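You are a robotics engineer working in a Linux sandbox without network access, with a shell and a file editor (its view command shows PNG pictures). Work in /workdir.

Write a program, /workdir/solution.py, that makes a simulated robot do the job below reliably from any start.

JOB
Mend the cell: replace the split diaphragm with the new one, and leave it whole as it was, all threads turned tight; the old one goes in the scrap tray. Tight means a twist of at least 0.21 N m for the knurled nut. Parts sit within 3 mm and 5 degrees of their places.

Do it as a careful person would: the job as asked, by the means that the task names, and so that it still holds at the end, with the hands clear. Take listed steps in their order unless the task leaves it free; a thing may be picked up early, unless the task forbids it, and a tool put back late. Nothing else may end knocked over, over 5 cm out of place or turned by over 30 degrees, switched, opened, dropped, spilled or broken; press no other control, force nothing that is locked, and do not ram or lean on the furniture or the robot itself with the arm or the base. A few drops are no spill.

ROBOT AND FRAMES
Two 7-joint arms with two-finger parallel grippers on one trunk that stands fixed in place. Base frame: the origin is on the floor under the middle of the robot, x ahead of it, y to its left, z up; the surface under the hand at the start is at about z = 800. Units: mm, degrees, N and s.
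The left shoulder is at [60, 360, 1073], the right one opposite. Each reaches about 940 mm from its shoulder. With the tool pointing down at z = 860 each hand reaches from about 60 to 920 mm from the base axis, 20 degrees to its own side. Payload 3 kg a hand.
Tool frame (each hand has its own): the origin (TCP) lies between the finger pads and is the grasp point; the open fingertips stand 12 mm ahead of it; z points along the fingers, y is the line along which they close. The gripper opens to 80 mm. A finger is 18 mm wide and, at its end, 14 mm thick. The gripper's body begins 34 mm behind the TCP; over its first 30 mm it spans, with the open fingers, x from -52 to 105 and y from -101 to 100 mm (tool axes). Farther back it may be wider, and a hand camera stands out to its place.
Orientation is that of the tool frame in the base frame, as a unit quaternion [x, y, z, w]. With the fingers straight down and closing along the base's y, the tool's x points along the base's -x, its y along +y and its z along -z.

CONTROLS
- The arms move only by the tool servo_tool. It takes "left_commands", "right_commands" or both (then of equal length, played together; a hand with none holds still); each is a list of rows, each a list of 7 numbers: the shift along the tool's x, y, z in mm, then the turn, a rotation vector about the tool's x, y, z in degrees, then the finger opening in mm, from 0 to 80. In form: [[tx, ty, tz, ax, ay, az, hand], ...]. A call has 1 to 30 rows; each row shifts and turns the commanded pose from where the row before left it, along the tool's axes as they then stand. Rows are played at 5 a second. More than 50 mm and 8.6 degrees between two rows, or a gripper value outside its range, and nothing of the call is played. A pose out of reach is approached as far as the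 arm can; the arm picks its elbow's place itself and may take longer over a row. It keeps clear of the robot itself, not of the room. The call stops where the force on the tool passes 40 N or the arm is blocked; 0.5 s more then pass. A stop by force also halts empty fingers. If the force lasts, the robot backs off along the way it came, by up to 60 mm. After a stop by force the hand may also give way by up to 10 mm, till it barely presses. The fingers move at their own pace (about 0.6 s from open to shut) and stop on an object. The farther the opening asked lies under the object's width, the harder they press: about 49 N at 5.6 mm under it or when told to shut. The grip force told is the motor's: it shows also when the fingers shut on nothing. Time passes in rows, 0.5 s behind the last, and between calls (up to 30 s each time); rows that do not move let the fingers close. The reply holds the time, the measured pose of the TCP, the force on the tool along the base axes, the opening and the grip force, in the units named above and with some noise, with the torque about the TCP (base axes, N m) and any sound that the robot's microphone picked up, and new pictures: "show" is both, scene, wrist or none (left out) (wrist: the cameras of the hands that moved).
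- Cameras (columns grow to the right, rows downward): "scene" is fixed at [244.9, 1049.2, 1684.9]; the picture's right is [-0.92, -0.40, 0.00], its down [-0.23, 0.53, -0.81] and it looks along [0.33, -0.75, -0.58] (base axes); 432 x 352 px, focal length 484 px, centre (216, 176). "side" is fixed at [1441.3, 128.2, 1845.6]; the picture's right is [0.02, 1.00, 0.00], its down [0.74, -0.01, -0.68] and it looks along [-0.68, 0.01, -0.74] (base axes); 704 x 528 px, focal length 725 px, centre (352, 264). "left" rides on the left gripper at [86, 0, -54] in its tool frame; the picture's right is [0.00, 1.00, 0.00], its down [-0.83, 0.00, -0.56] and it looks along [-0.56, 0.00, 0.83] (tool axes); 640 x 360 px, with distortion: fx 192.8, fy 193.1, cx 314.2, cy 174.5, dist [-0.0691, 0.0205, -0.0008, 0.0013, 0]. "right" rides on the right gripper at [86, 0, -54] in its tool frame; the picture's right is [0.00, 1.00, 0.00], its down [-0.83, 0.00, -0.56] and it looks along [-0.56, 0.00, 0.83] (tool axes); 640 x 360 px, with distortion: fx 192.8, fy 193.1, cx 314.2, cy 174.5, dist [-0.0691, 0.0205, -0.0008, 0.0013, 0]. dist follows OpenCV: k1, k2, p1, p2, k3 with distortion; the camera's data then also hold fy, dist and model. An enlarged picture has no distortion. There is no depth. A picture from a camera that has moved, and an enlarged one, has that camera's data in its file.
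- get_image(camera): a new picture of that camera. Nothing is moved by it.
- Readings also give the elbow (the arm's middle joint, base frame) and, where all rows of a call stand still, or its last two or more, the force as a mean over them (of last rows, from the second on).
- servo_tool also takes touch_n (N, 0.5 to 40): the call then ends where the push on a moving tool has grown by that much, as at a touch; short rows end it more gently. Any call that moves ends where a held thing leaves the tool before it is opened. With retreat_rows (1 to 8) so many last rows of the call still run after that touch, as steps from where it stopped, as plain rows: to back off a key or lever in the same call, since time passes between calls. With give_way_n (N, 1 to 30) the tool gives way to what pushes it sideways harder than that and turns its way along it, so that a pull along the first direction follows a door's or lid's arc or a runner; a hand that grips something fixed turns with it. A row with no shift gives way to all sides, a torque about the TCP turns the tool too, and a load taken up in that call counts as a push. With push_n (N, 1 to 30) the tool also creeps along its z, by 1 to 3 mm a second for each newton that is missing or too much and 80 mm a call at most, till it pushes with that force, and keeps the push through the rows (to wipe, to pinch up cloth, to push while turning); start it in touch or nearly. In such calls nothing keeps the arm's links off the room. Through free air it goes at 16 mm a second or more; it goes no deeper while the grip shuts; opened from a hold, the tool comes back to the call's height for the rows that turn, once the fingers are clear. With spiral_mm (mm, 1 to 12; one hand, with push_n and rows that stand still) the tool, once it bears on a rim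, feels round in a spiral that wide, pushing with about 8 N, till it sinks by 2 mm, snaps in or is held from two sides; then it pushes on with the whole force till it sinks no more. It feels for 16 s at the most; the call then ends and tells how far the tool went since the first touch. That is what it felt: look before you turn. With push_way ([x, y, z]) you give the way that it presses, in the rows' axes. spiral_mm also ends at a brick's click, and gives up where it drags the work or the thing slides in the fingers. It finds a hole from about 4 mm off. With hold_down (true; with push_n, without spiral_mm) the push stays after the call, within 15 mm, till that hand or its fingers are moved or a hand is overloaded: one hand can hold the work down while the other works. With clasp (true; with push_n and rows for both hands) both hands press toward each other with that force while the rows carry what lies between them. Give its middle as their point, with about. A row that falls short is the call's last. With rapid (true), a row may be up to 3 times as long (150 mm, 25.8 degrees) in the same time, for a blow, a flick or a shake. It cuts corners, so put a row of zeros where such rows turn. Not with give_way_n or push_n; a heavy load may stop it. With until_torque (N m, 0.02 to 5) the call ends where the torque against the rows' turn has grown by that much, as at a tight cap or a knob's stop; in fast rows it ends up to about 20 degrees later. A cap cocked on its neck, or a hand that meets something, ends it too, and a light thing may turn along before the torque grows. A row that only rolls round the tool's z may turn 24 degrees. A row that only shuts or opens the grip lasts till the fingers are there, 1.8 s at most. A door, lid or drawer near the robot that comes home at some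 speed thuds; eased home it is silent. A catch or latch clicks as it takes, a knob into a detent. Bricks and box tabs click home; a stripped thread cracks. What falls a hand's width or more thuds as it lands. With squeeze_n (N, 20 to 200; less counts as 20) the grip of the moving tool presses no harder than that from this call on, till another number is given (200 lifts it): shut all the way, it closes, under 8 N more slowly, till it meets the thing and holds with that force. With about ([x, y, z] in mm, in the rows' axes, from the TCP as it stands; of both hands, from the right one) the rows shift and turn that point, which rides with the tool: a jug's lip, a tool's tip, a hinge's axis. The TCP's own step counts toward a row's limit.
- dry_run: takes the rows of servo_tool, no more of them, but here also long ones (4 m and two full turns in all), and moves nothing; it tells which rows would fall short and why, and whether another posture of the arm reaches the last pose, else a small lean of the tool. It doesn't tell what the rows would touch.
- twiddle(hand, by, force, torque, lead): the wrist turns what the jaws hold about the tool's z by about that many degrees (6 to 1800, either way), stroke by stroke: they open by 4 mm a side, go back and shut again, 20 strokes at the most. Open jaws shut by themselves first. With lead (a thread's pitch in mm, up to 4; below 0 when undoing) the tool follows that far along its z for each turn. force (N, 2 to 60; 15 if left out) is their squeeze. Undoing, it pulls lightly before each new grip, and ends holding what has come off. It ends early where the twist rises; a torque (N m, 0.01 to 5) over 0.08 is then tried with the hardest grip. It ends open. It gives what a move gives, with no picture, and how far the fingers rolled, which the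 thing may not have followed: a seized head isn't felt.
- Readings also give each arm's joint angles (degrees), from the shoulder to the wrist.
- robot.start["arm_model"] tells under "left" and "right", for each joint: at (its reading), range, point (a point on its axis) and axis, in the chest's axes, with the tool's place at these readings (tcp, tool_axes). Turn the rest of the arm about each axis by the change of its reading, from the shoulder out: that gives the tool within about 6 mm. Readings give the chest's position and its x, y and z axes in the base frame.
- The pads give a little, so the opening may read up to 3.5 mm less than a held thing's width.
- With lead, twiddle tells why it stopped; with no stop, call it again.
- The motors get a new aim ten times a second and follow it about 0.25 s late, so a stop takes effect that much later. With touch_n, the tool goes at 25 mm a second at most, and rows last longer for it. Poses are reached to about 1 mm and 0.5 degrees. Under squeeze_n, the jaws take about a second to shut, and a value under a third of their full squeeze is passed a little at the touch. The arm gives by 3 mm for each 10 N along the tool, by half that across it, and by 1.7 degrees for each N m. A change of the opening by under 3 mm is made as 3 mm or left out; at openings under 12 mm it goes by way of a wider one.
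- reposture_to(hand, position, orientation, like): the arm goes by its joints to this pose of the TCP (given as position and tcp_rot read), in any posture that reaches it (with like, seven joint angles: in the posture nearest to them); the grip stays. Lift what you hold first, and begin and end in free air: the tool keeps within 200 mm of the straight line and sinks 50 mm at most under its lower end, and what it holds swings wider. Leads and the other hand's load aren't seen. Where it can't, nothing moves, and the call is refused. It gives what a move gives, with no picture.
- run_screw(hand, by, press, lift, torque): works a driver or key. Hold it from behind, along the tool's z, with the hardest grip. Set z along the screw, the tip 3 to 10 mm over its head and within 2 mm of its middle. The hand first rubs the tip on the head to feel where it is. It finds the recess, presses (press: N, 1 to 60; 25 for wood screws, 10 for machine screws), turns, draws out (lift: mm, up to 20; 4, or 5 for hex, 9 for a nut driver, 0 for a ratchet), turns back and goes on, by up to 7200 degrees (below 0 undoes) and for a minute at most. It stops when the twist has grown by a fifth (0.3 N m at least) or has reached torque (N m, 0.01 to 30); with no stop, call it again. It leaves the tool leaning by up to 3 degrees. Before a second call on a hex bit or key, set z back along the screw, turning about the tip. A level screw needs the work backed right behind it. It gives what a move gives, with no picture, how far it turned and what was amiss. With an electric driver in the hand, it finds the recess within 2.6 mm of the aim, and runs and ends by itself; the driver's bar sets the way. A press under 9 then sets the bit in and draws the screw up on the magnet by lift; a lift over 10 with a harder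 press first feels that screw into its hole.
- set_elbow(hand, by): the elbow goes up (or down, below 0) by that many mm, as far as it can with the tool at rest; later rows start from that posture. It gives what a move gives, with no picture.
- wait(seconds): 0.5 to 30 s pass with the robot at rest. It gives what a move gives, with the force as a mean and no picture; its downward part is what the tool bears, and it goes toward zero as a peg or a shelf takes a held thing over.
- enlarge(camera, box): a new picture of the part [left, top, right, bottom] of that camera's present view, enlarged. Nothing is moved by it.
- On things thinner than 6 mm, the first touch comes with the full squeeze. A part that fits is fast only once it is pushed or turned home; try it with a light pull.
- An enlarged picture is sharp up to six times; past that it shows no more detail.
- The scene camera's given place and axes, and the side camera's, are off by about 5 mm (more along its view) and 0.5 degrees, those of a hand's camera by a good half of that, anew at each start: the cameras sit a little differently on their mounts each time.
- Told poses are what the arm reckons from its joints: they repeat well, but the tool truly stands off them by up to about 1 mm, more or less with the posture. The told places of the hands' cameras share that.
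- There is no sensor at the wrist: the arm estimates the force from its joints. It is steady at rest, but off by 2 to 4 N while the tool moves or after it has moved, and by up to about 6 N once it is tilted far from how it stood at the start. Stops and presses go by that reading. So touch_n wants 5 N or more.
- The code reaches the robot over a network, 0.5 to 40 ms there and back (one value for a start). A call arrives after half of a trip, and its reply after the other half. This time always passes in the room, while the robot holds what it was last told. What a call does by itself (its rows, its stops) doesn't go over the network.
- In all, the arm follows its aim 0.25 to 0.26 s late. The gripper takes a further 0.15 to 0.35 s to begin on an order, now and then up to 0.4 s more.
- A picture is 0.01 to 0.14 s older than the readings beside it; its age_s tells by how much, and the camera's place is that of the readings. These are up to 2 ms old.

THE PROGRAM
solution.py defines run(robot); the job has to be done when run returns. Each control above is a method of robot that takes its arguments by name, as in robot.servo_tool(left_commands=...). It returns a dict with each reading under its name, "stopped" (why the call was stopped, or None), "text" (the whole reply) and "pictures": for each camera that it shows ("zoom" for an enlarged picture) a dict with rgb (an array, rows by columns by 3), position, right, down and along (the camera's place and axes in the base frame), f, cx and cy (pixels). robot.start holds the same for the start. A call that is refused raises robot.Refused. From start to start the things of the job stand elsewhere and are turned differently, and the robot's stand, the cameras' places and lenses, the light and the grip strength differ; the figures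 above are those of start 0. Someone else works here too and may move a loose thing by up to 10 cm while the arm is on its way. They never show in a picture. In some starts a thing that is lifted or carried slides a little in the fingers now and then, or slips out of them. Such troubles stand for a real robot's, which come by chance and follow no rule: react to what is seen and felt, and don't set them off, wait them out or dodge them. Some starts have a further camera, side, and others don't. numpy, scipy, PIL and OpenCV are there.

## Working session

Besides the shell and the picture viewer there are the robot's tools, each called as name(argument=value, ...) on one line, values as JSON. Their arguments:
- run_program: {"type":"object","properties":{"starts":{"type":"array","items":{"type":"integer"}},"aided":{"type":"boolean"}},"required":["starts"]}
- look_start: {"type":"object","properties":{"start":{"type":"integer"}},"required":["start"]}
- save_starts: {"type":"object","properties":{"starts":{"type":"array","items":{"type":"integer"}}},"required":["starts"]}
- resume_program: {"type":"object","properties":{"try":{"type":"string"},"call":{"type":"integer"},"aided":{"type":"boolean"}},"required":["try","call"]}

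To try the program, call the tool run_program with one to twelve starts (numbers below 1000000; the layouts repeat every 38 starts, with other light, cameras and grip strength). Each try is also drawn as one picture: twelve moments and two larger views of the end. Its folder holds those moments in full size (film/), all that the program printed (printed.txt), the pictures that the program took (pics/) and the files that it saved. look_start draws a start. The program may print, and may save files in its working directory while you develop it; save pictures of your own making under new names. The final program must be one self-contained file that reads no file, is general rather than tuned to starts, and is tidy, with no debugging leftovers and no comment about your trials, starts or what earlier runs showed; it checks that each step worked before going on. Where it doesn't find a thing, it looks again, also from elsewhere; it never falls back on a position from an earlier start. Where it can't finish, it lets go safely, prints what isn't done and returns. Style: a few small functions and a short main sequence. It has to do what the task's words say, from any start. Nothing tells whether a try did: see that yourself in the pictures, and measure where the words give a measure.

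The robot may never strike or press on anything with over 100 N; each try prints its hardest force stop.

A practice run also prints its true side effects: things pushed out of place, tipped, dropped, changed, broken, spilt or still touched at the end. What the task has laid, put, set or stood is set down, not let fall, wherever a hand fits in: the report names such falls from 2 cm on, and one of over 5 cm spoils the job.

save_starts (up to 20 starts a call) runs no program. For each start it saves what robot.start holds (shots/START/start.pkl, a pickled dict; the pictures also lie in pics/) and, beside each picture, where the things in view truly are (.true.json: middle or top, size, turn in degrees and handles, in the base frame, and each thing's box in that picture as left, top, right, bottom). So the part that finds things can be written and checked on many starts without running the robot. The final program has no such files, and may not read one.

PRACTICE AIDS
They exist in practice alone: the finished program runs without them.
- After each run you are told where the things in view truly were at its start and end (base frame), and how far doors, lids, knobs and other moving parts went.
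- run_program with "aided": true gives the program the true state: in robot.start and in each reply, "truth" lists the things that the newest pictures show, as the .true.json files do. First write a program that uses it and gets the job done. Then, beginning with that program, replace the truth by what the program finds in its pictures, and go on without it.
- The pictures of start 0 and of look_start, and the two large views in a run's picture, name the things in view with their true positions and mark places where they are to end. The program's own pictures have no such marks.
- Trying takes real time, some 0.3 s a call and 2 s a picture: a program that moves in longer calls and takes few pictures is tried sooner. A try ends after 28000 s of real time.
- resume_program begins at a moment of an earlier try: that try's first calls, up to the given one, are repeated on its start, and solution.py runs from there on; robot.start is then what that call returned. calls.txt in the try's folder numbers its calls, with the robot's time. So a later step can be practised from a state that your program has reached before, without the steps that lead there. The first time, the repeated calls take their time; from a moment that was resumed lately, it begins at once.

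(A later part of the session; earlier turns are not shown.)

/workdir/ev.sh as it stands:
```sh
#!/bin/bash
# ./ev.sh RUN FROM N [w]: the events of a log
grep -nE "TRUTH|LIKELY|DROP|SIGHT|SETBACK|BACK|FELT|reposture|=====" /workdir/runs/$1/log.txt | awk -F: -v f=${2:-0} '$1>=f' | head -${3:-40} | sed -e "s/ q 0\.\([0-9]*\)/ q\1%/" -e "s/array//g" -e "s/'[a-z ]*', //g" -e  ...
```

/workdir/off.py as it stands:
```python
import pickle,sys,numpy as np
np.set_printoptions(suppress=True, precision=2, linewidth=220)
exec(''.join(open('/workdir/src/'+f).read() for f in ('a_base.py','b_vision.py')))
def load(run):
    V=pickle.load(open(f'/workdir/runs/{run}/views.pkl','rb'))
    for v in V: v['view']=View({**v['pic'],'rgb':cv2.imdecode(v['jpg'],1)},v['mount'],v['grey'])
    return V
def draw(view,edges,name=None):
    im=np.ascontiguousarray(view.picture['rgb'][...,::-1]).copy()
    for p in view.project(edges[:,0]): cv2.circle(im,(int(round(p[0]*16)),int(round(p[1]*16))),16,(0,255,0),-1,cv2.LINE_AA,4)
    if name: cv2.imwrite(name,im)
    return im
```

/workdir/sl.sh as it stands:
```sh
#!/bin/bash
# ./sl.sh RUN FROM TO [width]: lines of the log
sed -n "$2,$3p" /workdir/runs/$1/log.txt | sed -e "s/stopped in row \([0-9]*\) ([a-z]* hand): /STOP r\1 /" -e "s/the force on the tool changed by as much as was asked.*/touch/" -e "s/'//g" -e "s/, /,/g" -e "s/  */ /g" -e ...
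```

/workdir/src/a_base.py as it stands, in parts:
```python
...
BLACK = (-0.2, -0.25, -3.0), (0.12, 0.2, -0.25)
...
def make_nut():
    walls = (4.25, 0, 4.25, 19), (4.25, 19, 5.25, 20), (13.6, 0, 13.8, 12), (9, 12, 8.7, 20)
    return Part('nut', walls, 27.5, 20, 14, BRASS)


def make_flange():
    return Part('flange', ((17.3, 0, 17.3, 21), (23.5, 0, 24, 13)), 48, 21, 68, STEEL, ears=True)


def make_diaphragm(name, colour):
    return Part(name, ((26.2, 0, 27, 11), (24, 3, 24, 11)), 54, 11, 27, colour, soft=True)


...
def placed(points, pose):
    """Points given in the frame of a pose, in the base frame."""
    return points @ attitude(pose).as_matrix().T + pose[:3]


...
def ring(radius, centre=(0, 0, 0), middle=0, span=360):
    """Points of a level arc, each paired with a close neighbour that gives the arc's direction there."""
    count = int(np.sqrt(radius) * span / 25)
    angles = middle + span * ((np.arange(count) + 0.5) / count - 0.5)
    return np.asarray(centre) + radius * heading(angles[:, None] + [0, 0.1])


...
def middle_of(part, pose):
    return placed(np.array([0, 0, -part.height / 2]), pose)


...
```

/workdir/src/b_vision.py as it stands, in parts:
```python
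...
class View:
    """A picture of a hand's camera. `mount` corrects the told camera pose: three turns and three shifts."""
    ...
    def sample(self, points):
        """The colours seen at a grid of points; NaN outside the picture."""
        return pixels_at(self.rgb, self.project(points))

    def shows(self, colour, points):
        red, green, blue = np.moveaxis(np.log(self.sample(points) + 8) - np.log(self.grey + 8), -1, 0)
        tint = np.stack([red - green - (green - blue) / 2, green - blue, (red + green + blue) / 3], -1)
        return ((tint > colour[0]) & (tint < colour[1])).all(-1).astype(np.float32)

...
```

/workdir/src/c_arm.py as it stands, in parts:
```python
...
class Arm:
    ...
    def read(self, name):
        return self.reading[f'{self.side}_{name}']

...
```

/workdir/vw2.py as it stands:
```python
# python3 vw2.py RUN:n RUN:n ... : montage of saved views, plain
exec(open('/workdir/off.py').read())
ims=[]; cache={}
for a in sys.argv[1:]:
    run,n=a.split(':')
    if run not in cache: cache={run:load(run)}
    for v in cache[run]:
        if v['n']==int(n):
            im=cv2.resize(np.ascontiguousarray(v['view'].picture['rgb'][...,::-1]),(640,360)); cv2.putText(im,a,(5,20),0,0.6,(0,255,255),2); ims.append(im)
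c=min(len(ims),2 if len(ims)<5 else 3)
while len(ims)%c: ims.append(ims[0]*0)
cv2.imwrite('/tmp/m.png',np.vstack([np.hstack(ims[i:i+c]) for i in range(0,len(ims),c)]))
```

```bash
cd /workdir && cat > /tmp/cc.py <<'E'
exec(open('/workdir/off.py').read())
import glob,os,collections
def mk(name): return {'nut':make_nut(),'flange':make_flange()}.get(name) or make_diaphragm(name,BLACK)
for run in sorted(glob.glob('runs/022_*')):
    run=os.path.basename(run)
    if not os.path.exists(f'runs/{run}/views.pkl'): print(run,'no views'); continue
    V={v['n']:v for v in pickle.load(open(f'runs/{run}/views.pkl','rb'))}; seen=set()
    for v in V.values():
        for name,ns,guesses,a,k,r,best in v['sights']:
            if len(ns)<2 or best[1]<0.5: continue
            part=mk(name); mid=middle_of(part,best[0])
            tr=[t for t in v['truth'] or [] if 'centre' in t and name.split()[0] in t['name'] and np.linalg.norm(np.array(t['centre'])-mid)<(18 if part.ears else 3)]
            key=(bool(tr),*np.round(mid/15))
            if key in seen: continue
            seen.add(key); out=[]
            for n in ns:
                w=V[n]; view=View({**w['pic'],'rgb':cv2.imdecode(w['jpg'],1)},w['mount'],w['grey'])
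                face=placed(ring(0.4 * part.width, (0, 0, -5)), best[0]); out.append(round(float(view.shows(part.colour,face).mean()),2))
            r_,g_,b_=np.nanmedian((np.log(view.sample(face)+8)-np.log(view.grey+8)).reshape(-1,3),0)
            if not tr or min(out)<0.8: print(run[9:],ns,w['side'][0],name,bool(tr),mid.round(),'q %.2f'%best[1],out,'RG %.2f GB %.2f L %.2f'%(r_-g_,g_-b_,g_),view.grey)
E
python3 /tmp/cc.py; ./ev.sh 022_start7 0 2000 | grep -A14 "DROP flange" | head -40
```

```text
0 [81, 83] l nut True [602. 266. 810.] q 0.91 [0.0, 1.0] RG 0.19 GB 0.61 L 0.15 [152. 151. 152.]
0 [89, 91] l nut True [699. 109. 876.] q 0.86 [0.7, 1.0] RG 0.19 GB 0.65 L 0.18 [152. 151. 152.]
0 [115, 117] l nut True [704. 203. 876.] q 0.87 [0.55, 1.0] RG 0.18 GB 0.65 L 0.14 [152. 151. 152.]
0 [260, 262] l nut False [783. 152. 857.] q 0.57 [0.0, 0.0] RG 0.02 GB -0.01 L 0.23 [152. 151. 152.]
12 [103, 105] l nut True [517.  75. 810.] q 0.89 [1.0, 0.79] RG 0.03 GB 0.19 L 0.49 [147. 152. 165.]
12 [123, 125] l nut True [487.  -2. 810.] q 0.89 [1.0, 0.73] RG 0.03 GB 0.22 L 0.50 [147. 152. 165.]
23 [158, 160] l nut False [603. 172. 874.] q 0.52 [0.64, 1.0] RG 0.13 GB 0.62 L 0.36 [140. 147. 152.]
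23 [199, 201] l nut False [677. 230. 857.] q 0.61 [0.0, 0.0] RG 0.02 GB 0.00 L 0.41 [140. 147. 152.]
23 [209, 211] l nut False [593. 266. 875.] q 0.59 [0.66, 1.0] RG 0.20 GB 0.69 L 0.11 [140. 147. 152.]
23 [286, 288] l nut False [603. 173. 875.] q 0.53 [0.94, 1.0] RG 0.14 GB 0.60 L 0.36 [140. 147. 152.]
23 [420, 422] l nut False [592. 266. 875.] q 0.58 [0.81, 1.0] RG 0.20 GB 0.67 L 0.07 [140. 147. 152.]
23 [470, 472] l nut False [625. 225. 873.] q 0.55 [0.0, 0.0] RG 0.31 GB 0.24 L -1.25 [140. 147. 152.]
25 [142, 144] l nut True [597. 273. 810.] q 0.88 [0.0, 1.0] RG 0.21 GB 0.76 L -0.10 [149. 155. 156.]
25 [150, 152] l nut True [662. 129. 876.] q 0.79 [0.62, 1.0] RG 0.21 GB 0.71 L -0.07 [149. 155. 156.]
25 [191, 193] l nut True [665. 222. 876.] q 0.86 [0.26, 1.0] RG 0.19 GB 0.67 L 0.02 [149. 155. 156.]
25 [269, 271] l nut False [745. 173. 856.] q 0.53 [0.0, 0.0] RG 0.02 GB -0.00 L 0.08 [149. 155. 156.]
25 [296, 298] l nut True [665. 223. 878.] q 0.53 [0.7, 1.0] RG 0.14 GB 0.60 L 0.22 [149. 155. 156.]
30 [97, 100] l nut False [487. -24. 811.] q 0.82 [0.91, 0.96] RG 0.11 GB 0.43 L 0.41 [140. 145. 149.]
30 [144, 147] l nut True [479. -10. 810.] q 0.90 [1.0, 0.77] RG 0.04 GB 0.27 L 0.54 [140. 145. 149.]
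30 [166, 168] l nut True [676.  62. 859.] q 0.77 [0.62, 0.66] RG 0.26 GB 0.46 L -0.24 [140. 145. 149.]
7 [81, 83] l nut True [687. 417. 810.] q 0.74 [0.38, 1.0] RG 0.25 GB 0.81 L -0.43 [161. 166. 169.]
7 [149, 151] l nut True [688. 231. 811.] q 0.87 [0.6, 1.0] RG 0.09 GB 0.45 L 0.35 [161. 166. 169.]
7 [169, 171] l nut True [653. 220. 810.] q 0.91 [0.77, 1.0] RG 0.10 GB 0.40 L 0.30 [161. 166. 169.]
8 [148, 150] l nut True [614.  65. 876.] q 0.87 [0.74, 1.0] RG 0.18 GB 0.70 L 0.05 [164. 159. 154.]
8 [205, 207] l nut True [609. 240. 810.] q 0.89 [0.0, 1.0] RG 0.19 GB 0.72 L -0.05 [164. 159. 154.]
8 [253, 255] l nut True [614. 158. 876.] q 0.84 [0.57, 1.0] RG 0.19 GB 0.76 L -0.09 [164. 159. 154.]
8 [311, 314] l nut False [695. 111. 857.] q 0.54 [0.0, 0.0] RG 0.00 GB -0.01 L 0.29 [164. 159. 154.]
8 [944, 946] l nut True [616. 157. 875.] q 0.59 [0.53, 1.0] RG 0.11 GB 0.62 L 0.31 [164. 159. 154.]
306: 586 DROP flange at [-153 35 914]
308: 587 ===== get it call 286
312: 592 TRUTH [[621,350,810],0]
313: 592 LIKELY #290 flange [[602,345,810],[851,160,810],[722,265,865]]
316: 598 SIGHT #294 flange 2 near [602 345 817] -> OK mid [608 346 805] tilt [9 -158] yaw 17 q59% e 15 rival 20 15 [[621,350,810],0]
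319: 604 SIGHT #297 flange 1 near [610 347 815] -> OK mid [608 346 807] tilt [7 -172] yaw 16 q55% e 10 [[621,350,810],0]
326: 617 SIGHT #304 flange 1 near [792 472 856] -> OK mid [791 473 848] tilt [0 -61] yaw 21 q76% e 14 [[804,479,849],0]
327: 617 BACK flange True [1 -0 0 -0 -0 -17]
328: 617 ===== drop flange 1 call 304
330: 621 DROP flange at [-62 -74 919]
332: 623 ===== get it call 306
336: 627 TRUTH []
337: 627 LIKELY #310 flange [[856,149,810],[931,-231,810],[718,269,865]]
340: 634 SIGHT #314 flange 2 near [856 149 817] -> NONE mid [856 147 815] tilt [39 45] yaw 3 q22% e 6 rival 41 5 []
344: 649 SIGHT #319 flange 2 near [931 -231 817] -> NONE mid [938 -251 808] tilt [39 -171] yaw -6 q21% e 5 rival 11 4 []
348: 664 SIGHT #324 flange 2 near [718 269 872] -> NONE mid [718 277 873] tilt [11 -157] yaw 2 q17% e 4 rival 40 4 []
350: 671 TRUTH []
351: 671 LIKELY #326 flange [[705,289,865],[604,256,810],[729,241,865]]
355: 678 SIGHT #331 flange 2 near [705 289 872] -> NONE mid [725 297 860] tilt [15 -103] yaw 6 q18% e 4 rival 39 4 []
359: 687 SIGHT #336 flange 2 near [604 256 817] -> NONE mid [599 262 804] tilt [40 -129] yaw 70 q15% e 4 rival 26 4 []
363: 696 SIGHT #341 flange 2 near [729 241 872] -> NONE mid [723 252 870] tilt [25 -168] yaw 5 q13% e 3 rival 20 3 []
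366: 702 TRUTH []
367: 702 LIKELY #344 flange [[766,230,865],[739,-186,810],[966,-231,810]]
370: 709 SIGHT #348 flange 2 near [766 230 872] -> NONE mid [769 250 857] tilt [39 54] yaw -6 q09% e 2 rival 41 2 []
```

```bash
cd /workdir && python3 vw2.py 022_start0:81 022_start25:142 022_start8:205 022_start7:292 022_start7:310 022_start7:326 022_start30:166 022_start30:168 022_start30:100; ./sl.sh 022_start7 329 336 200
```

```text
 621.8 #305 l 18 {} p [721.2,218.1,919.6] F [0.6,0.6,-1.7] o 47.5 41.9 j [11,32,1,97,-1,52,5] 
 621.8 DROP flange at [-62.13 -74.12 919.85]
 623.3 #306 l 5 {} p [654.6,252.0,920.6] F [1.2,-1.5,-1.2] o 54.5 0.0 j [9,20,1,115,-1,45,3] 
 623.3 ===== get it call 306
 624.4 #307 l 1 {} p [654.7,251.9,920.6] F [1.1,-1.5,-1.4] o 79.9 0.0 j [9,20,1,115,-1,45,3] 
 625.1 #308 r 1 {} p [382.2,-505.0,1130.2] F [-0.5,-1.7,-0.5] o 79.4 0.1 j [-39,-38,12,144,8,73,-32] 
 627.8 #309 l 11 {} p [620.6,219.6,1099.7] F [0.1,1.5,0.0] o 79.9 0.1 j [12,4,3,109,0,67,14] 
 627.8 TRUTH []
```

View /tmp/m.png

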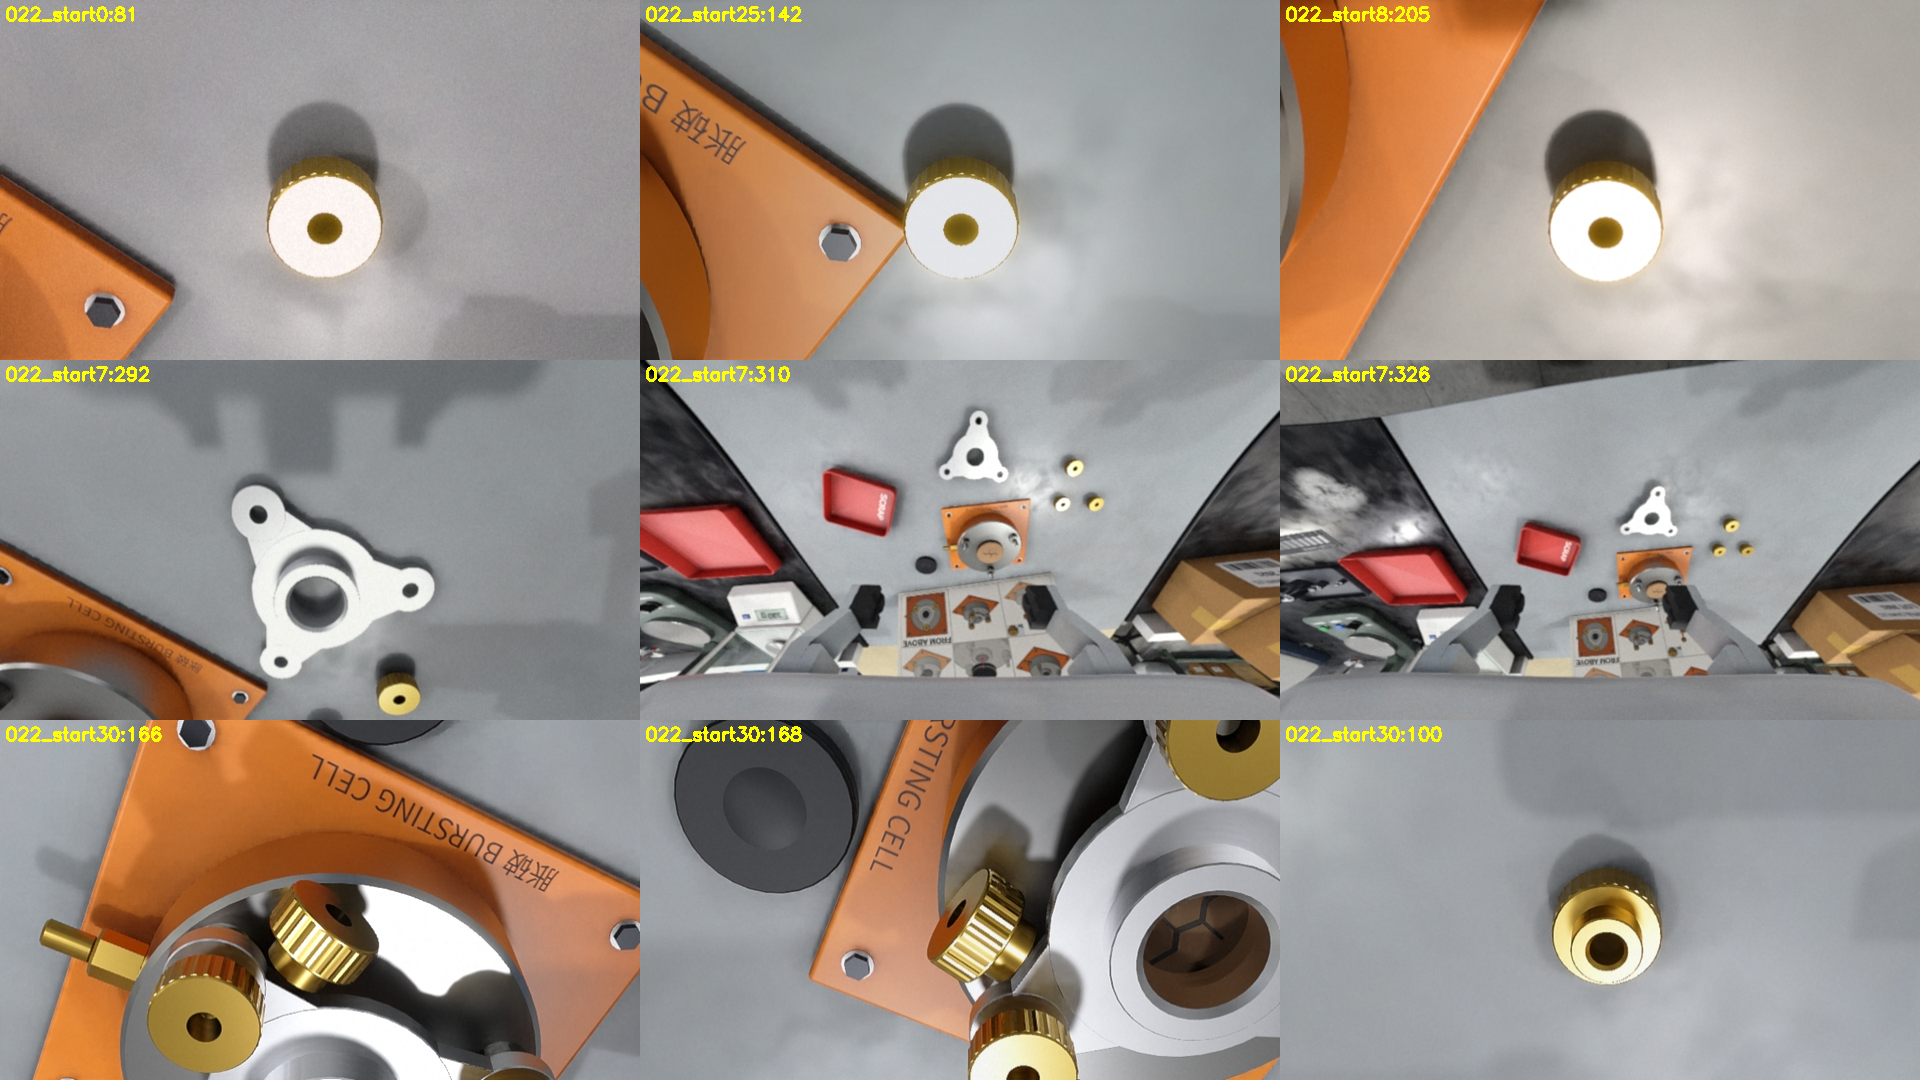

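```bash
cd /workdir && cat mk.sh && cat src/a_base.py && cat src/b_vision.py
```

```text
#!/bin/bash
# ./mk.sh        -> final file;  ./mk.sh dbg [extra.py] -> with logging
cd /workdir
cat src/a_base.py src/b_vision.py src/c_arm.py src/d_job.py > solution.py
[ "$1" = dbg ] && cat src/z_dbg.py $2 >> solution.py
python3 -m py_compile solution.py && wc -l solution.py
"""Mends the bursting cell: opens it, scraps the split diaphragm, fits the new one and screws it up tight.

Units are mm, degrees and N. A pose is (x, y, z, roll, pitch, yaw) of a frame whose z points up: a part's frame
lies in the middle of its top, a hand's frame at the TCP, with the hand's camera on its -x side.
"""
from dataclasses import dataclass
from functools import cached_property, partial
from itertools import product

import cv2
import numpy as np
from scipy.optimize import least_squares
from scipy.spatial.transform import Rotation

TABLE, PLATE, BODY, BOSS, STUD_TIP = 800, 808, 845, 855, 877.5
DIAPHRAGM_SEAT, FLANGE_SEAT, NUT_SEAT, NUT_LOOSE = 858, 879, 886, 894
TRAY_FLOOR, TRAY_RIM, TRAY_SIZE = 803, 830, (110, 130)
LEAFLET_WIDTH, LEAFLET_HEIGHT, LEAFLET_DEPTH = 420, 265, 147
STUD_CIRCLE, PITCH, THREAD = 54, 1.25, 2200
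RELAY = 500, 0   # a place on the table that both hands reach
OVERHEAD, HOVER, FINGERTIP = 1100, 35, 12
TIGHT, TIGHT_ENOUGH = 0.3, 0.5   # N m, with a margin for the noise of the readings
TRIES = 7
SLIGHT_LEANS = (0, 6, -6, 12, -12)
LEANS = SLIGHT_LEANS + (20, -20, -30, -40)
PITCHES = -20, 48   # how far a hand near the table can lean towards its camera and away from it
DOWN = Rotation.from_euler('y', 180, degrees=True)

# Colours as bounds on redness, yellowness and brightness, in logarithms against the table's grey.
ORANGE = (0.03, 0.18, -1.5), (0.5, 1.2, 1.0)
RED = (0.28, -0.25, -1.8), (3.0, 0.22, 1.0)
BRASS = (-1.0, 0.08, -1.8), (0.0, 2.0, 1.5)
BROWN = (0.06, 0.08, -2.0), (0.4, 0.7, 1.0)
BLACK = (-0.2, -0.25, -3.0), (0.12, 0.2, -0.25)
STEEL = (-0.15, -0.2, -2.0), (0.15, 0.15, 1.5)


class Setback(Exception):
    """A step went wrong in a way that another try may mend."""


@dataclass(eq=False)
class Part:
    name: str
    walls: tuple         # round walls: radius and depth under the top at their upper and at their lower end
    width: float         # between the fingers
    height: float
    radius: float        # of the room that it takes up
    colour: tuple
    ears: bool = False   # it has three ears with holes for the studs
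    soft: bool = False   # it turns oval between the fingers
    pose: np.ndarray = None
    lost: bool = False

    @property
    def rims(self):
        return [radius for radius, depth, _, _ in self.walls if depth == 0]


def make_nut():
    walls = (4.25, 0, 4.25, 19), (4.25, 19, 5.25, 20), (13.6, 0, 13.8, 12), (9, 12, 8.7, 20)
    return Part('nut', walls, 27.5, 20, 14, BRASS)


def make_flange():
    return Part('flange', ((17.3, 0, 17.3, 21), (23.5, 0, 24, 13)), 48, 21, 68, STEEL, ears=True)


def make_diaphragm(name, colour):
    return Part(name, ((26.2, 0, 27, 11), (24, 3, 24, 11)), 54, 11, 27, colour, soft=True)


# Geometry

def attitude(pose):
    return Rotation.from_euler('xyz', pose[..., 3:], degrees=True)


def placed(points, pose):
    """Points given in the frame of a pose, in the base frame."""
    return points @ attitude(pose).as_matrix().T + pose[:3]


def relative(pose, frame):
    """A pose as it stands in the frame of another."""
    back = attitude(frame).inv()
    return np.r_[back.apply(pose[:3] - frame[:3]), (back * attitude(pose)).as_euler('xyz', degrees=True)]


def absolute(pose, frame):
    """A pose given in the frame of another, in the base frame."""
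    return relative(pose, relative(np.zeros(6), frame))


def level_pose(point, height, yaw=0):
    return np.array([point[0], point[1], height, 0, 0, yaw], float)


def raised(pose, by):
    return pose + [0, 0, by, 0, 0, 0]


def wrap(angle, period=360):
    return (angle + period / 2) % period - period / 2


def heading(angle):
    angle = np.radians(angle)
    return np.stack([np.cos(angle), np.sin(angle), np.zeros_like(angle)], -1)


def apart(first, second):
    return np.linalg.norm(first[..., :2] - second[..., :2], axis=-1)


def three_around(pose):
    return pose[:3] + STUD_CIRCLE * heading(pose[5] + np.array([0, 120, 240]))


def ring(radius, centre=(0, 0, 0), middle=0, span=360):
    """Points of a level arc, each paired with a close neighbour that gives the arc's direction there."""
    count = int(np.sqrt(radius) * span / 25)
    angles = middle + span * ((np.arange(count) + 0.5) / count - 0.5)
    return np.asarray(centre) + radius * heading(angles[:, None] + [0, 0.1])


def round_edges(part):
    """The edges of a part's walls, in its frame."""
    corners = np.unique(np.reshape(part.walls, (-1, 2)), axis=0)
    return np.vstack([ring(radius, (0, 0, -depth)) for radius, depth in corners])


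def ear_edges(part):
    edges = [np.empty((0, 2, 3))]
    for angle in (0, 120, 240) if part.ears else ():
        ear = STUD_CIRCLE * heading(angle) - [0, 0, 13]
        edges += [ring(4.7, ear), ring(13.6, ear, angle, 200)]
    return np.vstack(edges)


def body(part, pose):
    """Points on a part that has this pose."""
    return placed(np.vstack([round_edges(part), ear_edges(part)])[:, 0], pose)


def blocked(part, points, eye):
    """Which points, in a part's frame, have some of the part between them and the eye."""
    rays = np.linspace(points, points + (eye - points) * part.width / np.linalg.norm(eye), 25)[1:]
    walls, radius, depth = np.array(part.walls), np.hypot(rays[..., :1], rays[..., 1:2]), -rays[..., 2:]
    walls_around = (radius < walls[:, ::2].min(1)) & (depth > walls[:, 1]) & (depth <= walls[:, 3])
    return (walls_around.sum(2) % 2).any(0)


def outline(part, pose, eye):
    """The edges and flanks of a part's walls, in its frame, that show clearly to an eye when it has this pose."""
    eye, edges = (eye - pose[:3]) @ attitude(pose).as_matrix(), round_edges(part)
    hidden = [blocked(part, edges[:, 0], eye + [0, 0, sway * np.linalg.norm(eye)]) for sway in (-0.15, 0.15)]
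    lines = [edges[~np.any(hidden, 0)]]
    for upper_radius, top, radius, bottom in part.walls:
        shares = np.linspace(0.15, 0.85, (bottom - top) // 2)[:, None, None] + [[0], [0.01]]
        for side in (1, -1) if np.hypot(*eye[:2]) > 1.1 * radius else ():
            angle = np.degrees(np.arctan2(eye[1], eye[0]) + side * np.arccos(radius / np.hypot(*eye[:2])))
            flank = (upper_radius + shares * (radius - upper_radius)) * heading(angle) - (top + shares * (bottom - top)) * [0, 0, 1]
            lines.append(flank[~blocked(part, flank[:, 0], eye)])
    lines = np.vstack(lines)
    silhouette = lines[~blocked(part, lines[:, 0], -eye)]
    return silhouette if part.soft and len(silhouette) > 20 else lines


def middle_of(part, pose):
    return placed(np.array([0, 0, -part.height / 2]), pose)


def tipped(part, middle, tilt, yaw):
    """The pose of a part about this middle whose top is tipped towards its -x side."""
    pose = np.r_[middle[:3], 0, -tilt, yaw]
    return np.r_[2 * pose[:3] - middle_of(part, pose), pose[3:]]


def tilt_of(pose):
    """The tilt of a part, and the yaw at which `tipped` gives it."""
    x, y, z = attitude(pose).as_matrix()[:, 2]
    return np.degrees([np.arctan2(np.hypot(x, y), z), np.arctan2(-y, -x)])


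def sheet(corner, along, across, step):
    """A grid of points over a parallelogram."""
    first, second = (np.linspace(0, np.array(side), int(np.linalg.norm(side) / step) + 2) for side in (along, across))
    return (corner + first[:, None] + second).reshape(-1, 3)


def border(length, width):
    """Points along the edge of a level rectangle about the origin."""
    corners = np.array([[1, 1, 0], [-1, 1, 0], [-1, -1, 0], [1, -1, 0], [1, 1, 0]]) * [length / 2, width / 2, 0]
    return np.linspace(corners[:-1], corners[1:], 24).reshape(-1, 3)


def nominal_grip(lean, depth=9):
    """Pose of the hand in a part's frame when the fingertips reach `depth` down its sides."""
    sine, cosine = np.sin(np.radians(lean)), np.cos(np.radians(lean))
    return np.array([-FINGERTIP * sine, 0, FINGERTIP * cosine + 9 * abs(sine) - depth, 0, -lean, 0])


def tumbled_grip(part, yaw, pitch):
    """For a hand turned thus: its grip on a tumbled part, its pitch to set that down, and how awkward it all is."""
    x, y, z = attitude(np.r_[0, 0, 0, 0, pitch, yaw]).inv().apply(attitude(part.pose).as_matrix()[:, 2])
    offset = np.array([0, 0, max(3.5, 10.5 * abs(z))]) - 6 * np.array([x, y, z])
    grip = absolute(np.r_[offset, 0, 0, 0], np.r_[0, 0, 0, 0, pitch, 0])
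    end = np.clip(-np.arctan2(x, z), *np.radians(PITCHES))
    return grip, np.degrees(end), np.degrees(np.arccos(np.clip([z * np.cos(end) - x * np.sin(end), abs(z)], -1, 1))).sum()


def hand_poses(top, grip, yaws):
    """Poses of a hand that has this grip on a level part at `top`, with the part turned to each of the yaws."""
    yaws = np.asarray(yaws, float)
    poses = np.tile(grip, (len(yaws), 1))
    poses[:, :3] = top[:3] + grip[0] * heading(yaws) + grip[1] * heading(yaws + 90) + [0, 0, grip[2]]
    poses[:, 5] += yaws
    return poses


def clearance(poses, points, gap, load=None):
    """For each pose, the distance (40 at most) from the points to the hand, opened by `gap`, and to its load."""
    boxes = [[(-9, gap / 2, -FINGERTIP), (9, gap / 2 + 14, 6)],
             [(-10, gap / 2, 6), (10, gap / 2 + 21, 17)],
             [(-11, gap / 2, 17), (11, gap / 2 + 26, 34)],
             [(-32, 0, 34), (32, 104, 100)],
             [(30, 0, 50), (52, 20, 90)],
             [(-117, 0, 43), (-30, 24, 100)],
             [(-60, 0, 100), (60, 60, 320)]]
    if load:
        boxes.append([(-load.radius, 0, -load.height - 6), (load.radius, load.radius, 0)])
    low, high = np.array(boxes, float).transpose(1, 0, 2)[:, :, None]
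    result = []
    for pose, axes in zip(poses, attitude(poses).as_matrix()):
        local = (points - pose[:3]) @ axes
        local = local[np.abs(local[:, :2]).max(1) < 160]
        local[:, 1] = np.abs(local[:, 1])
        result.append(np.linalg.norm(np.maximum(np.maximum(low - local, local - high), 0), axis=2).min(initial=40))
    return np.array(result)


# Vision

class View:
    """A picture of a hand's camera. `mount` corrects the told camera pose: three turns and three shifts."""

    def __init__(self, picture, mount, grey=None):
        self.picture, self.mount, self.grey = picture, mount, grey
        self.axes = np.array([picture['right'], picture['down'], picture['along']], float)
        self.eye = picture['position'] + mount[3:] @ self.axes

    @cached_property
    def rgb(self):
        return np.asarray(self.picture['rgb'], np.float32)

    @cached_property
    def smooth(self):
        return cv2.GaussianBlur(self.rgb, (0, 0), 1)

    def project(self, points, mount=None):
        lens, mount = self.picture, self.mount if mount is None else mount
        local = (points - lens['position']) @ self.axes.T - mount[3:]
        local = local @ Rotation.from_rotvec(mount[:3], degrees=True).as_matrix()
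        x, y = np.moveaxis(np.clip(local[..., :2] / np.maximum(local[..., 2:], 1e-3), -3, 3), -1, 0)
        if 'dist' in lens:
            k1, k2, p1, p2, k3 = lens['dist']
            r2 = x * x + y * y
            k = 1 + r2 * (k1 + r2 * (k2 + r2 * k3))
            x, y = x * k + 2 * p1 * x * y + p2 * (r2 + 2 * x * x), y * k + p1 * (r2 + 2 * y * y) + 2 * p2 * x * y
        return np.stack([lens['f'] * x + lens['cx'], lens.get('fy', lens['f']) * y + lens['cy']], -1) - 0.5

    def cast(self, points, height):
        """Where the lines of sight through the points meet a level plane."""
        return self.eye + (points - self.eye) * (height - self.eye[2]) / (points[..., 2:] - self.eye[2])

    def misses(self, points, place):
        """By how much the lines of sight through the points miss a place."""
        rays = points - self.eye
        return np.linalg.norm(np.cross(rays, place[:3] - self.eye), axis=-1) / np.linalg.norm(rays, axis=-1)

    def sample(self, points):
        """The colours seen at a grid of points; NaN outside the picture."""
        return pixels_at(self.rgb, self.project(points))

    def shows(self, colour, points):
        red, green, blue = np.moveaxis(np.log(self.sample(points) + 8) - np.log(self.grey + 8), -1, 0)
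        tint = np.stack([red - green - (green - blue) / 2, green - blue, (red + green + blue) / 3], -1)
        return ((tint > colour[0]) & (tint < colour[1])).all(-1).astype(np.float32)

    def normals(self, edges, mount=None):
        """The pixels of an outline, and its normals there."""
        pixels, neighbours = np.moveaxis(self.project(edges, mount), 1, 0)
        normals = (neighbours - pixels)[:, ::-1] * [1, -1]
        return pixels, normals / (np.linalg.norm(normals, axis=1, keepdims=True) + 1e-12)

    def agreement(self, edges):
        """For each point of an outline: 1 where the picture has an edge along it, -1 where one runs across it."""
        pixels, normals = self.normals(edges)
        ways = np.stack([normals, normals[:, ::-1] * [1, -1]])
        ahead, behind = (np.log(pixels_at(self.smooth, pixels + sign * ways) + 20) for sign in (1, -1))
        along, across = np.nan_to_num(((ahead - behind) ** 2).sum(2))
        return (along - across) / (along + across + 0.004)

    def nearest_edges(self, edges, reach, mount):
        """For each point of an outline: the edge in the picture within `reach` mm, its normal and a weight."""
        pixels, normals = self.normals(edges, mount)
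        span = max(2, reach * self.picture['f'] / np.linalg.norm(edges[:, 0] - self.eye, axis=1).mean())
        steps = np.arange(-int(2 * span) - 2, int(2 * span) + 3) / 2
        across = pixels_at(self.smooth, pixels[:, None] + steps[:, None] * normals[:, None], cv2.INTER_CUBIC)
        slope = np.linalg.norm(across[:, 2:] - across[:, :-2], axis=2) / (20 + across.mean((1, 2)))[:, None]
        slope = np.nan_to_num(slope)
        before, here, after = slope[:, :-2], slope[:, 1:-1], slope[:, 2:]
        merit = (here >= before) * (here > after) * here * np.exp(-(steps[2:-2] / span) ** 2)
        best = np.arange(len(edges)), merit.argmax(1)
        offsets = (steps[2:-2] + 0.25 * (before - after) / np.minimum(before - 2 * here + after, -1e-9))[best]
        found = merit[best] > 0.02
        return pixels + np.where(found, offsets, 0)[:, None] * normals, normals, found * np.minimum(1, here[best] / 0.15)


def pixels_at(image, places, interpolation=cv2.INTER_LINEAR):
    return cv2.remap(image, places.astype(np.float32), None, interpolation, borderValue=(np.nan,) * 3)


def grid(centre, half, step):
    """A level square of points; its rows run along x and its columns along y."""
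    offsets = step * np.arange(-int(half / step), int(half / step) + 1)
    return centre[:3] + np.stack(np.meshgrid(offsets, offsets, [0.0], indexing='ij'), -1)[:, :, 0]


def edge_field(view, points):
    """The edges on a grid as complex numbers: their angle is twice that of the slope, their size up to 1."""
    along_x, along_y = np.gradient(cv2.GaussianBlur(np.log(view.sample(points) + 20), (0, 0), 1), axis=(0, 1))
    field = np.nan_to_num(((along_x + 1j * along_y) ** 2).sum(2))
    return field / (np.abs(field) + 0.002)


def correlate(field, kernel):
    return cv2.filter2D(field.real, -1, kernel.real) + cv2.filter2D(field.imag, -1, kernel.imag)


def rim_score(view, points, radii):
    """How well round edges of these radii fit about each point of a grid, from -1 to 1."""
    step = np.linalg.norm(points[1, 0] - points[0, 0])
    offsets = grid(np.zeros(3), max(radii) / step + 4, 1) @ [1, 1j, 0]
    bands = [np.exp(-(np.abs(offsets) - radius / step) ** 2) for radius in radii]
    kernel = np.mean([band / band.sum() for band in bands], 0) * np.exp(2j * np.angle(offsets))
    return correlate(edge_field(view, points), kernel)


def match(view, part, guess, half, oval):
    """Slides a part's outline about a guess: the best score within `half` of it, and the pose that has it."""
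    middle, step = middle_of(part, guess), part.width / 48
    edges = (view.cast(placed(outline(part, guess, view.eye) * [1, oval, 1], guess), middle[2]) - middle) / step
    cells = np.round(edges[:, 0, :2]).astype(int)
    size = np.abs(cells).max(initial=0) + 2
    kernel = np.zeros((2 * size + 1,) * 2, complex)
    np.add.at(kernel, tuple(cells.T + size), -np.exp(2j * np.angle((edges[:, 1] - edges[:, 0]) @ [1, 1j, 0])))
    points = grid(middle, half + size * step, step)
    score = cv2.GaussianBlur(correlate(edge_field(view, points), kernel / np.sqrt(len(cells) + 1)), (0, 0), 0.8)
    score[apart(points, middle) > half] = -np.inf
    return score.max(), guess + np.r_[peaks(points, score, 1, 1)[0] - middle, 0, 0, 0]


def band_mean(mask, points, inner, outer):
    """The mean of a mask between two radii about each point of a grid."""
    step = points[1, 0, 0] - points[0, 0, 0]
    distance = np.linalg.norm(grid(np.zeros(3), outer, step), axis=2)
    band = ((distance >= inner) & (distance <= outer)).astype(np.float32)
    return cv2.filter2D(mask, -1, band / band.sum())


def peaks(points, score, count, spacing):
    """The points of a grid with the highest scores, at least `spacing` from each other."""
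    score, found = score.copy(), []
    for _ in range(count):
        found.append(points[np.unravel_index(score.argmax(), score.shape)])
        score[apart(points, found[-1]) < spacing] = -np.inf
    return found


def best_triangle(points, score, yaws):
    """The pose at which three peaks of the score stand around it as the studs do, and their mean score."""
    step = points[1, 0, 0] - points[0, 0, 0]
    score = cv2.dilate(score, np.ones((2 * int(2.5 / step) + 1,) * 2))
    totals = []
    for yaw in yaws:
        shifts = np.round(three_around(level_pose((0, 0), 0, yaw))[:, :2] / step).astype(int)
        totals.append(np.mean([np.roll(score, -shift, (0, 1)) for shift in shifts], 0))
    turn, row, column = np.unravel_index(np.argmax(totals), np.shape(totals))
    return level_pose(points[row, column], points[0, 0, 2], yaws[turn]), totals[turn][row, column]


def fit(views, model, guess, leeway, reaches=(1, 0.6, 0.4, 0.4)):
    """Draws a model onto the edges in the views; gives its values and the share of its outline that was found.

    model(values) gives its outline for each view and the camera's mount; `leeway` is how far each value may be off.
    """
    values, stiffness = np.array(guess, float), 1 / np.square(leeway)
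    for reach in reaches:
        outlines, mount = model(values)
        matches = [view.nearest_edges(edges, reach, mount) for view, edges in zip(views, outlines)]
        targets, normals, strength = (np.concatenate(column) for column in zip(*matches))

        def misses(trial):
            outlines, mount = model(trial)
            pixels = np.concatenate([view.project(edges[:, 0], mount) for view, edges in zip(views, outlines)])
            return ((pixels - targets) * normals).sum(1)

        miss, change = misses(values), np.zeros(len(values))
        slopes = np.stack([(misses(values + 0.01 * unit) - miss) / 0.01 for unit in np.eye(len(values))], 1)
        for scale in np.maximum(0.5, 2 * reach * 0.8 ** np.arange(12)):
            weighted = slopes.T * strength / (1 + ((miss + slopes @ change) / scale) ** 2) ** 2
            change = np.linalg.solve(weighted @ slopes + np.diag(stiffness),
                                     -weighted @ miss - (values - guess) * stiffness)
        values += change
    return values, np.mean((np.abs(miss + slopes @ change) < 1) & (strength > 0))


def turn_ears(view, pose, near):
    """The flange's pose turned onto its three holes: of the three ways that look alike, the one closest to `near`."""
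    turns = near - pose[5] + np.arange(-60, 60, 1.5)
    poses = (attitude(pose) * Rotation.from_euler('z', turns[:, None], degrees=True)).as_euler('xyz', degrees=True)
    points = placed(grid(np.array([0, 0, -13]), 75, 0.5), pose)
    score = cv2.dilate(rim_score(view, points, (4.7, 13.6)), np.ones((5, 5)))
    holes = np.round(STUD_CIRCLE * heading(turns[:, None] + [0, 120, 240]) / 0.5).astype(int) + len(points) // 2
    return np.r_[pose[:3], poses[score[holes[..., 0], holes[..., 1]].sum(1).argmax()]]


def refine(views, part, pose, tilt, oval):
    """Fits a part's outline to the first view and then to all; gives the pose and each point's agreement with them."""
    def model(values):
        return [placed(edges, values) for edges in outlines], views[0].mount

    for used, reaches in ((views[:1], (part.width / 20, 1.2, 0.7)), (views, (0.8 * len(views), 0.6, 0.4, 0.4))):
        outlines = [np.vstack([outline(part, pose, view.eye) * [1, oval, 1], ear_edges(part)]) for view in used]
        pose, _ = fit(used, model, pose, (3, 3, 3, tilt, tilt, 3 if part.ears else 0.01), reaches)
    return pose, np.concatenate([view.agreement(edges) for view, edges in zip(views, model(pose)[0])])


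def sight(views, part, guesses, half, tilt=1, oval=1, least=0.42):
    """The pose of a part that lies within `half` of one of the guesses, or None if the views don't show it there."""
    results = []
    for first in (views, views[::-1])[:len(views)]:
        matches = sorted((match(first[0], part, guess, half, oval) for guess in guesses), key=lambda result: -result[0])
        for _, pose in matches[:12]:
            pose = turn_ears(first[0], pose, guesses[0][5]) if part.ears else pose
            results.append(refine(first, part, pose, tilt, oval))
    pose, agreement = max(results, key=lambda result: result[1].sum() / np.sqrt(len(result[1])))
    return pose if agreement.mean() > least else None


def tumbled(part, place):
    """Guesses at all the ways in which a part may lie about a place."""
    tilts = (0, 12, 25, 40, 56, 72, 90, 108, 130, 155, 180)[:4 if part.ears else 7 if part.soft else None]
    return [tipped(part, raised(place, height), tilt, place[5] + yaw) for height in (-4, 8, 20) for tilt in tilts
            for yaw in np.arange(0, 360, 360 / int(1 + 28 * np.sin(np.radians(tilt))))]


def likely_places(view, part, centre, allowed):
    """The three places, on the table or on the cell, that look most like the part in a wide view."""
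    found = []
    for height in (TABLE, BODY + 10):
        points = grid(level_pose(centre, height + part.height), 450, 1.5)
        colour, radius = view.shows(part.colour, points), part.width / 2
        patch = band_mean(colour, points, 0, radius) - band_mean(colour, points, radius + 8, radius + 16) / 2
        score = (0.2 + np.maximum(rim_score(view, points, part.rims), 0)) * (0.1 + patch) * allowed(view, points)
        found += [(score[apart(points, top) < 1].max(), top) for top in peaks(points, score, 3, 30)]
    found.sort(key=lambda result: -result[0])
    return [level_pose(top, top[2] - part.height / 2, centre[5]) for _, top in found[:3]]


def sight_nuts(view, near):
    """The pose of the cell by its three nuts, their tops and how well they show."""
    points = grid(level_pose(near, NUT_SEAT), 110, 0.5)
    score = rim_score(view, points, make_nut().rims)
    cell, merit = best_triangle(points, score, near[5] + np.arange(-60, 60, 3))
    tops = [peaks(points, np.where(apart(points, top) < 8, score, -1), 1, 1)[0] for top in three_around(cell)]
    return cell, np.array(tops), merit


def sight_cell(view, centre):
    """The rough pose of the cell: of the orange patches as large as its plate, the one that shows three nuts."""
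    points = grid(level_pose(centre, PLATE), 450, 3)
    orange = view.shows(ORANGE, points)
    score = band_mean(orange, points, 60, 95) - band_mean(orange, points, 125, 150)
    cell, _, merit = max((sight_nuts(view, level_pose(point, NUT_SEAT)) for point in peaks(points, score, 5, 100)),
                         key=lambda result: result[2])
    return cell if merit > 0.45 else None


def calibrate(views, cell, cell_leeway):
    """The camera's mount and the cell's pose that together explain the nuts in all views."""
    guess, leeway = np.r_[np.zeros(6), cell[[0, 1, 5]]], np.r_[[0.5] * 3, [4] * 3, [cell_leeway] * 3]
    seen = np.array([view.project(sight_nuts(view, cell)[1]) for view in views])
    rims = np.vstack([ring(radius) for radius in make_nut().rims])

    def tops(values):
        return three_around(level_pose(values[6:], NUT_SEAT, values[8]))

    def misses(values):
        pixels = np.array([view.project(tops(values), values[:6]) for view in views])
        return np.r_[(pixels - seen).ravel(), (values - guess) / leeway]

    def model(values):
        return [np.vstack([rims + top for top in tops(values)])] * len(views), values[:6]

    values, share = fit(views, model, least_squares(misses, guess, loss='soft_l1').x, leeway)
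    if share < 0.5:
        raise Setback('the nuts do not show clearly')
    return values[:6], level_pose(values[6:], NUT_SEAT, values[8])


def sight_tray(view, centre):
    """The pose of the scrap tray's rim: the red patch of its size that shows at both its rim's and its foot's height."""
    points = grid(level_pose(centre, TRAY_RIM), 550, 2)
    red = view.shows(RED, points) * view.shows(RED, points - [0, 0, TRAY_RIM - TABLE - 2])
    red = cv2.morphologyEx(red.astype(np.uint8), cv2.MORPH_CLOSE, np.ones((5, 5)))
    for contour in cv2.findContours(red, cv2.RETR_EXTERNAL, cv2.CHAIN_APPROX_NONE)[0]:
        middle, sides, yaw = cv2.minAreaRect(points[contour[:, 0, 1], contour[:, 0, 0], :2].astype(np.float32))
        if np.abs(np.sort(sides) - TRAY_SIZE).max() < 14:
            return level_pose(middle, TRAY_RIM, yaw + 90 * (sides[0] > sides[1]))
    return None


def sight_leaflet(view, cell):
    """The pose of the middle of the leaflet's lower edge, which shows as a long dark line behind the cell."""
    back, sideways = np.arange(80, 320, 2.0), np.arange(-450, 451, 3.0)
    results = []
    for yaw in np.arange(-35, 36):
        points = level_pose(cell, TABLE + 1)[:3] + back[:, None, None] * heading(yaw) + sideways[:, None] * heading(yaw + 90)
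        light = np.log(view.sample(points).mean(2) + 8)
        line = np.clip(np.nan_to_num(np.minimum(light[:-8], light[8:]) - light[4:-4]), 0, 0.3)
        score = cv2.blur(line, (LEAFLET_WIDTH // 3, 1), borderType=cv2.BORDER_CONSTANT)
        results.append((score.max(), level_pose(peaks(points[4:-4], score, 1, 1)[0], TABLE, yaw)))
    return max(results, key=lambda result: result[0])[1]
```

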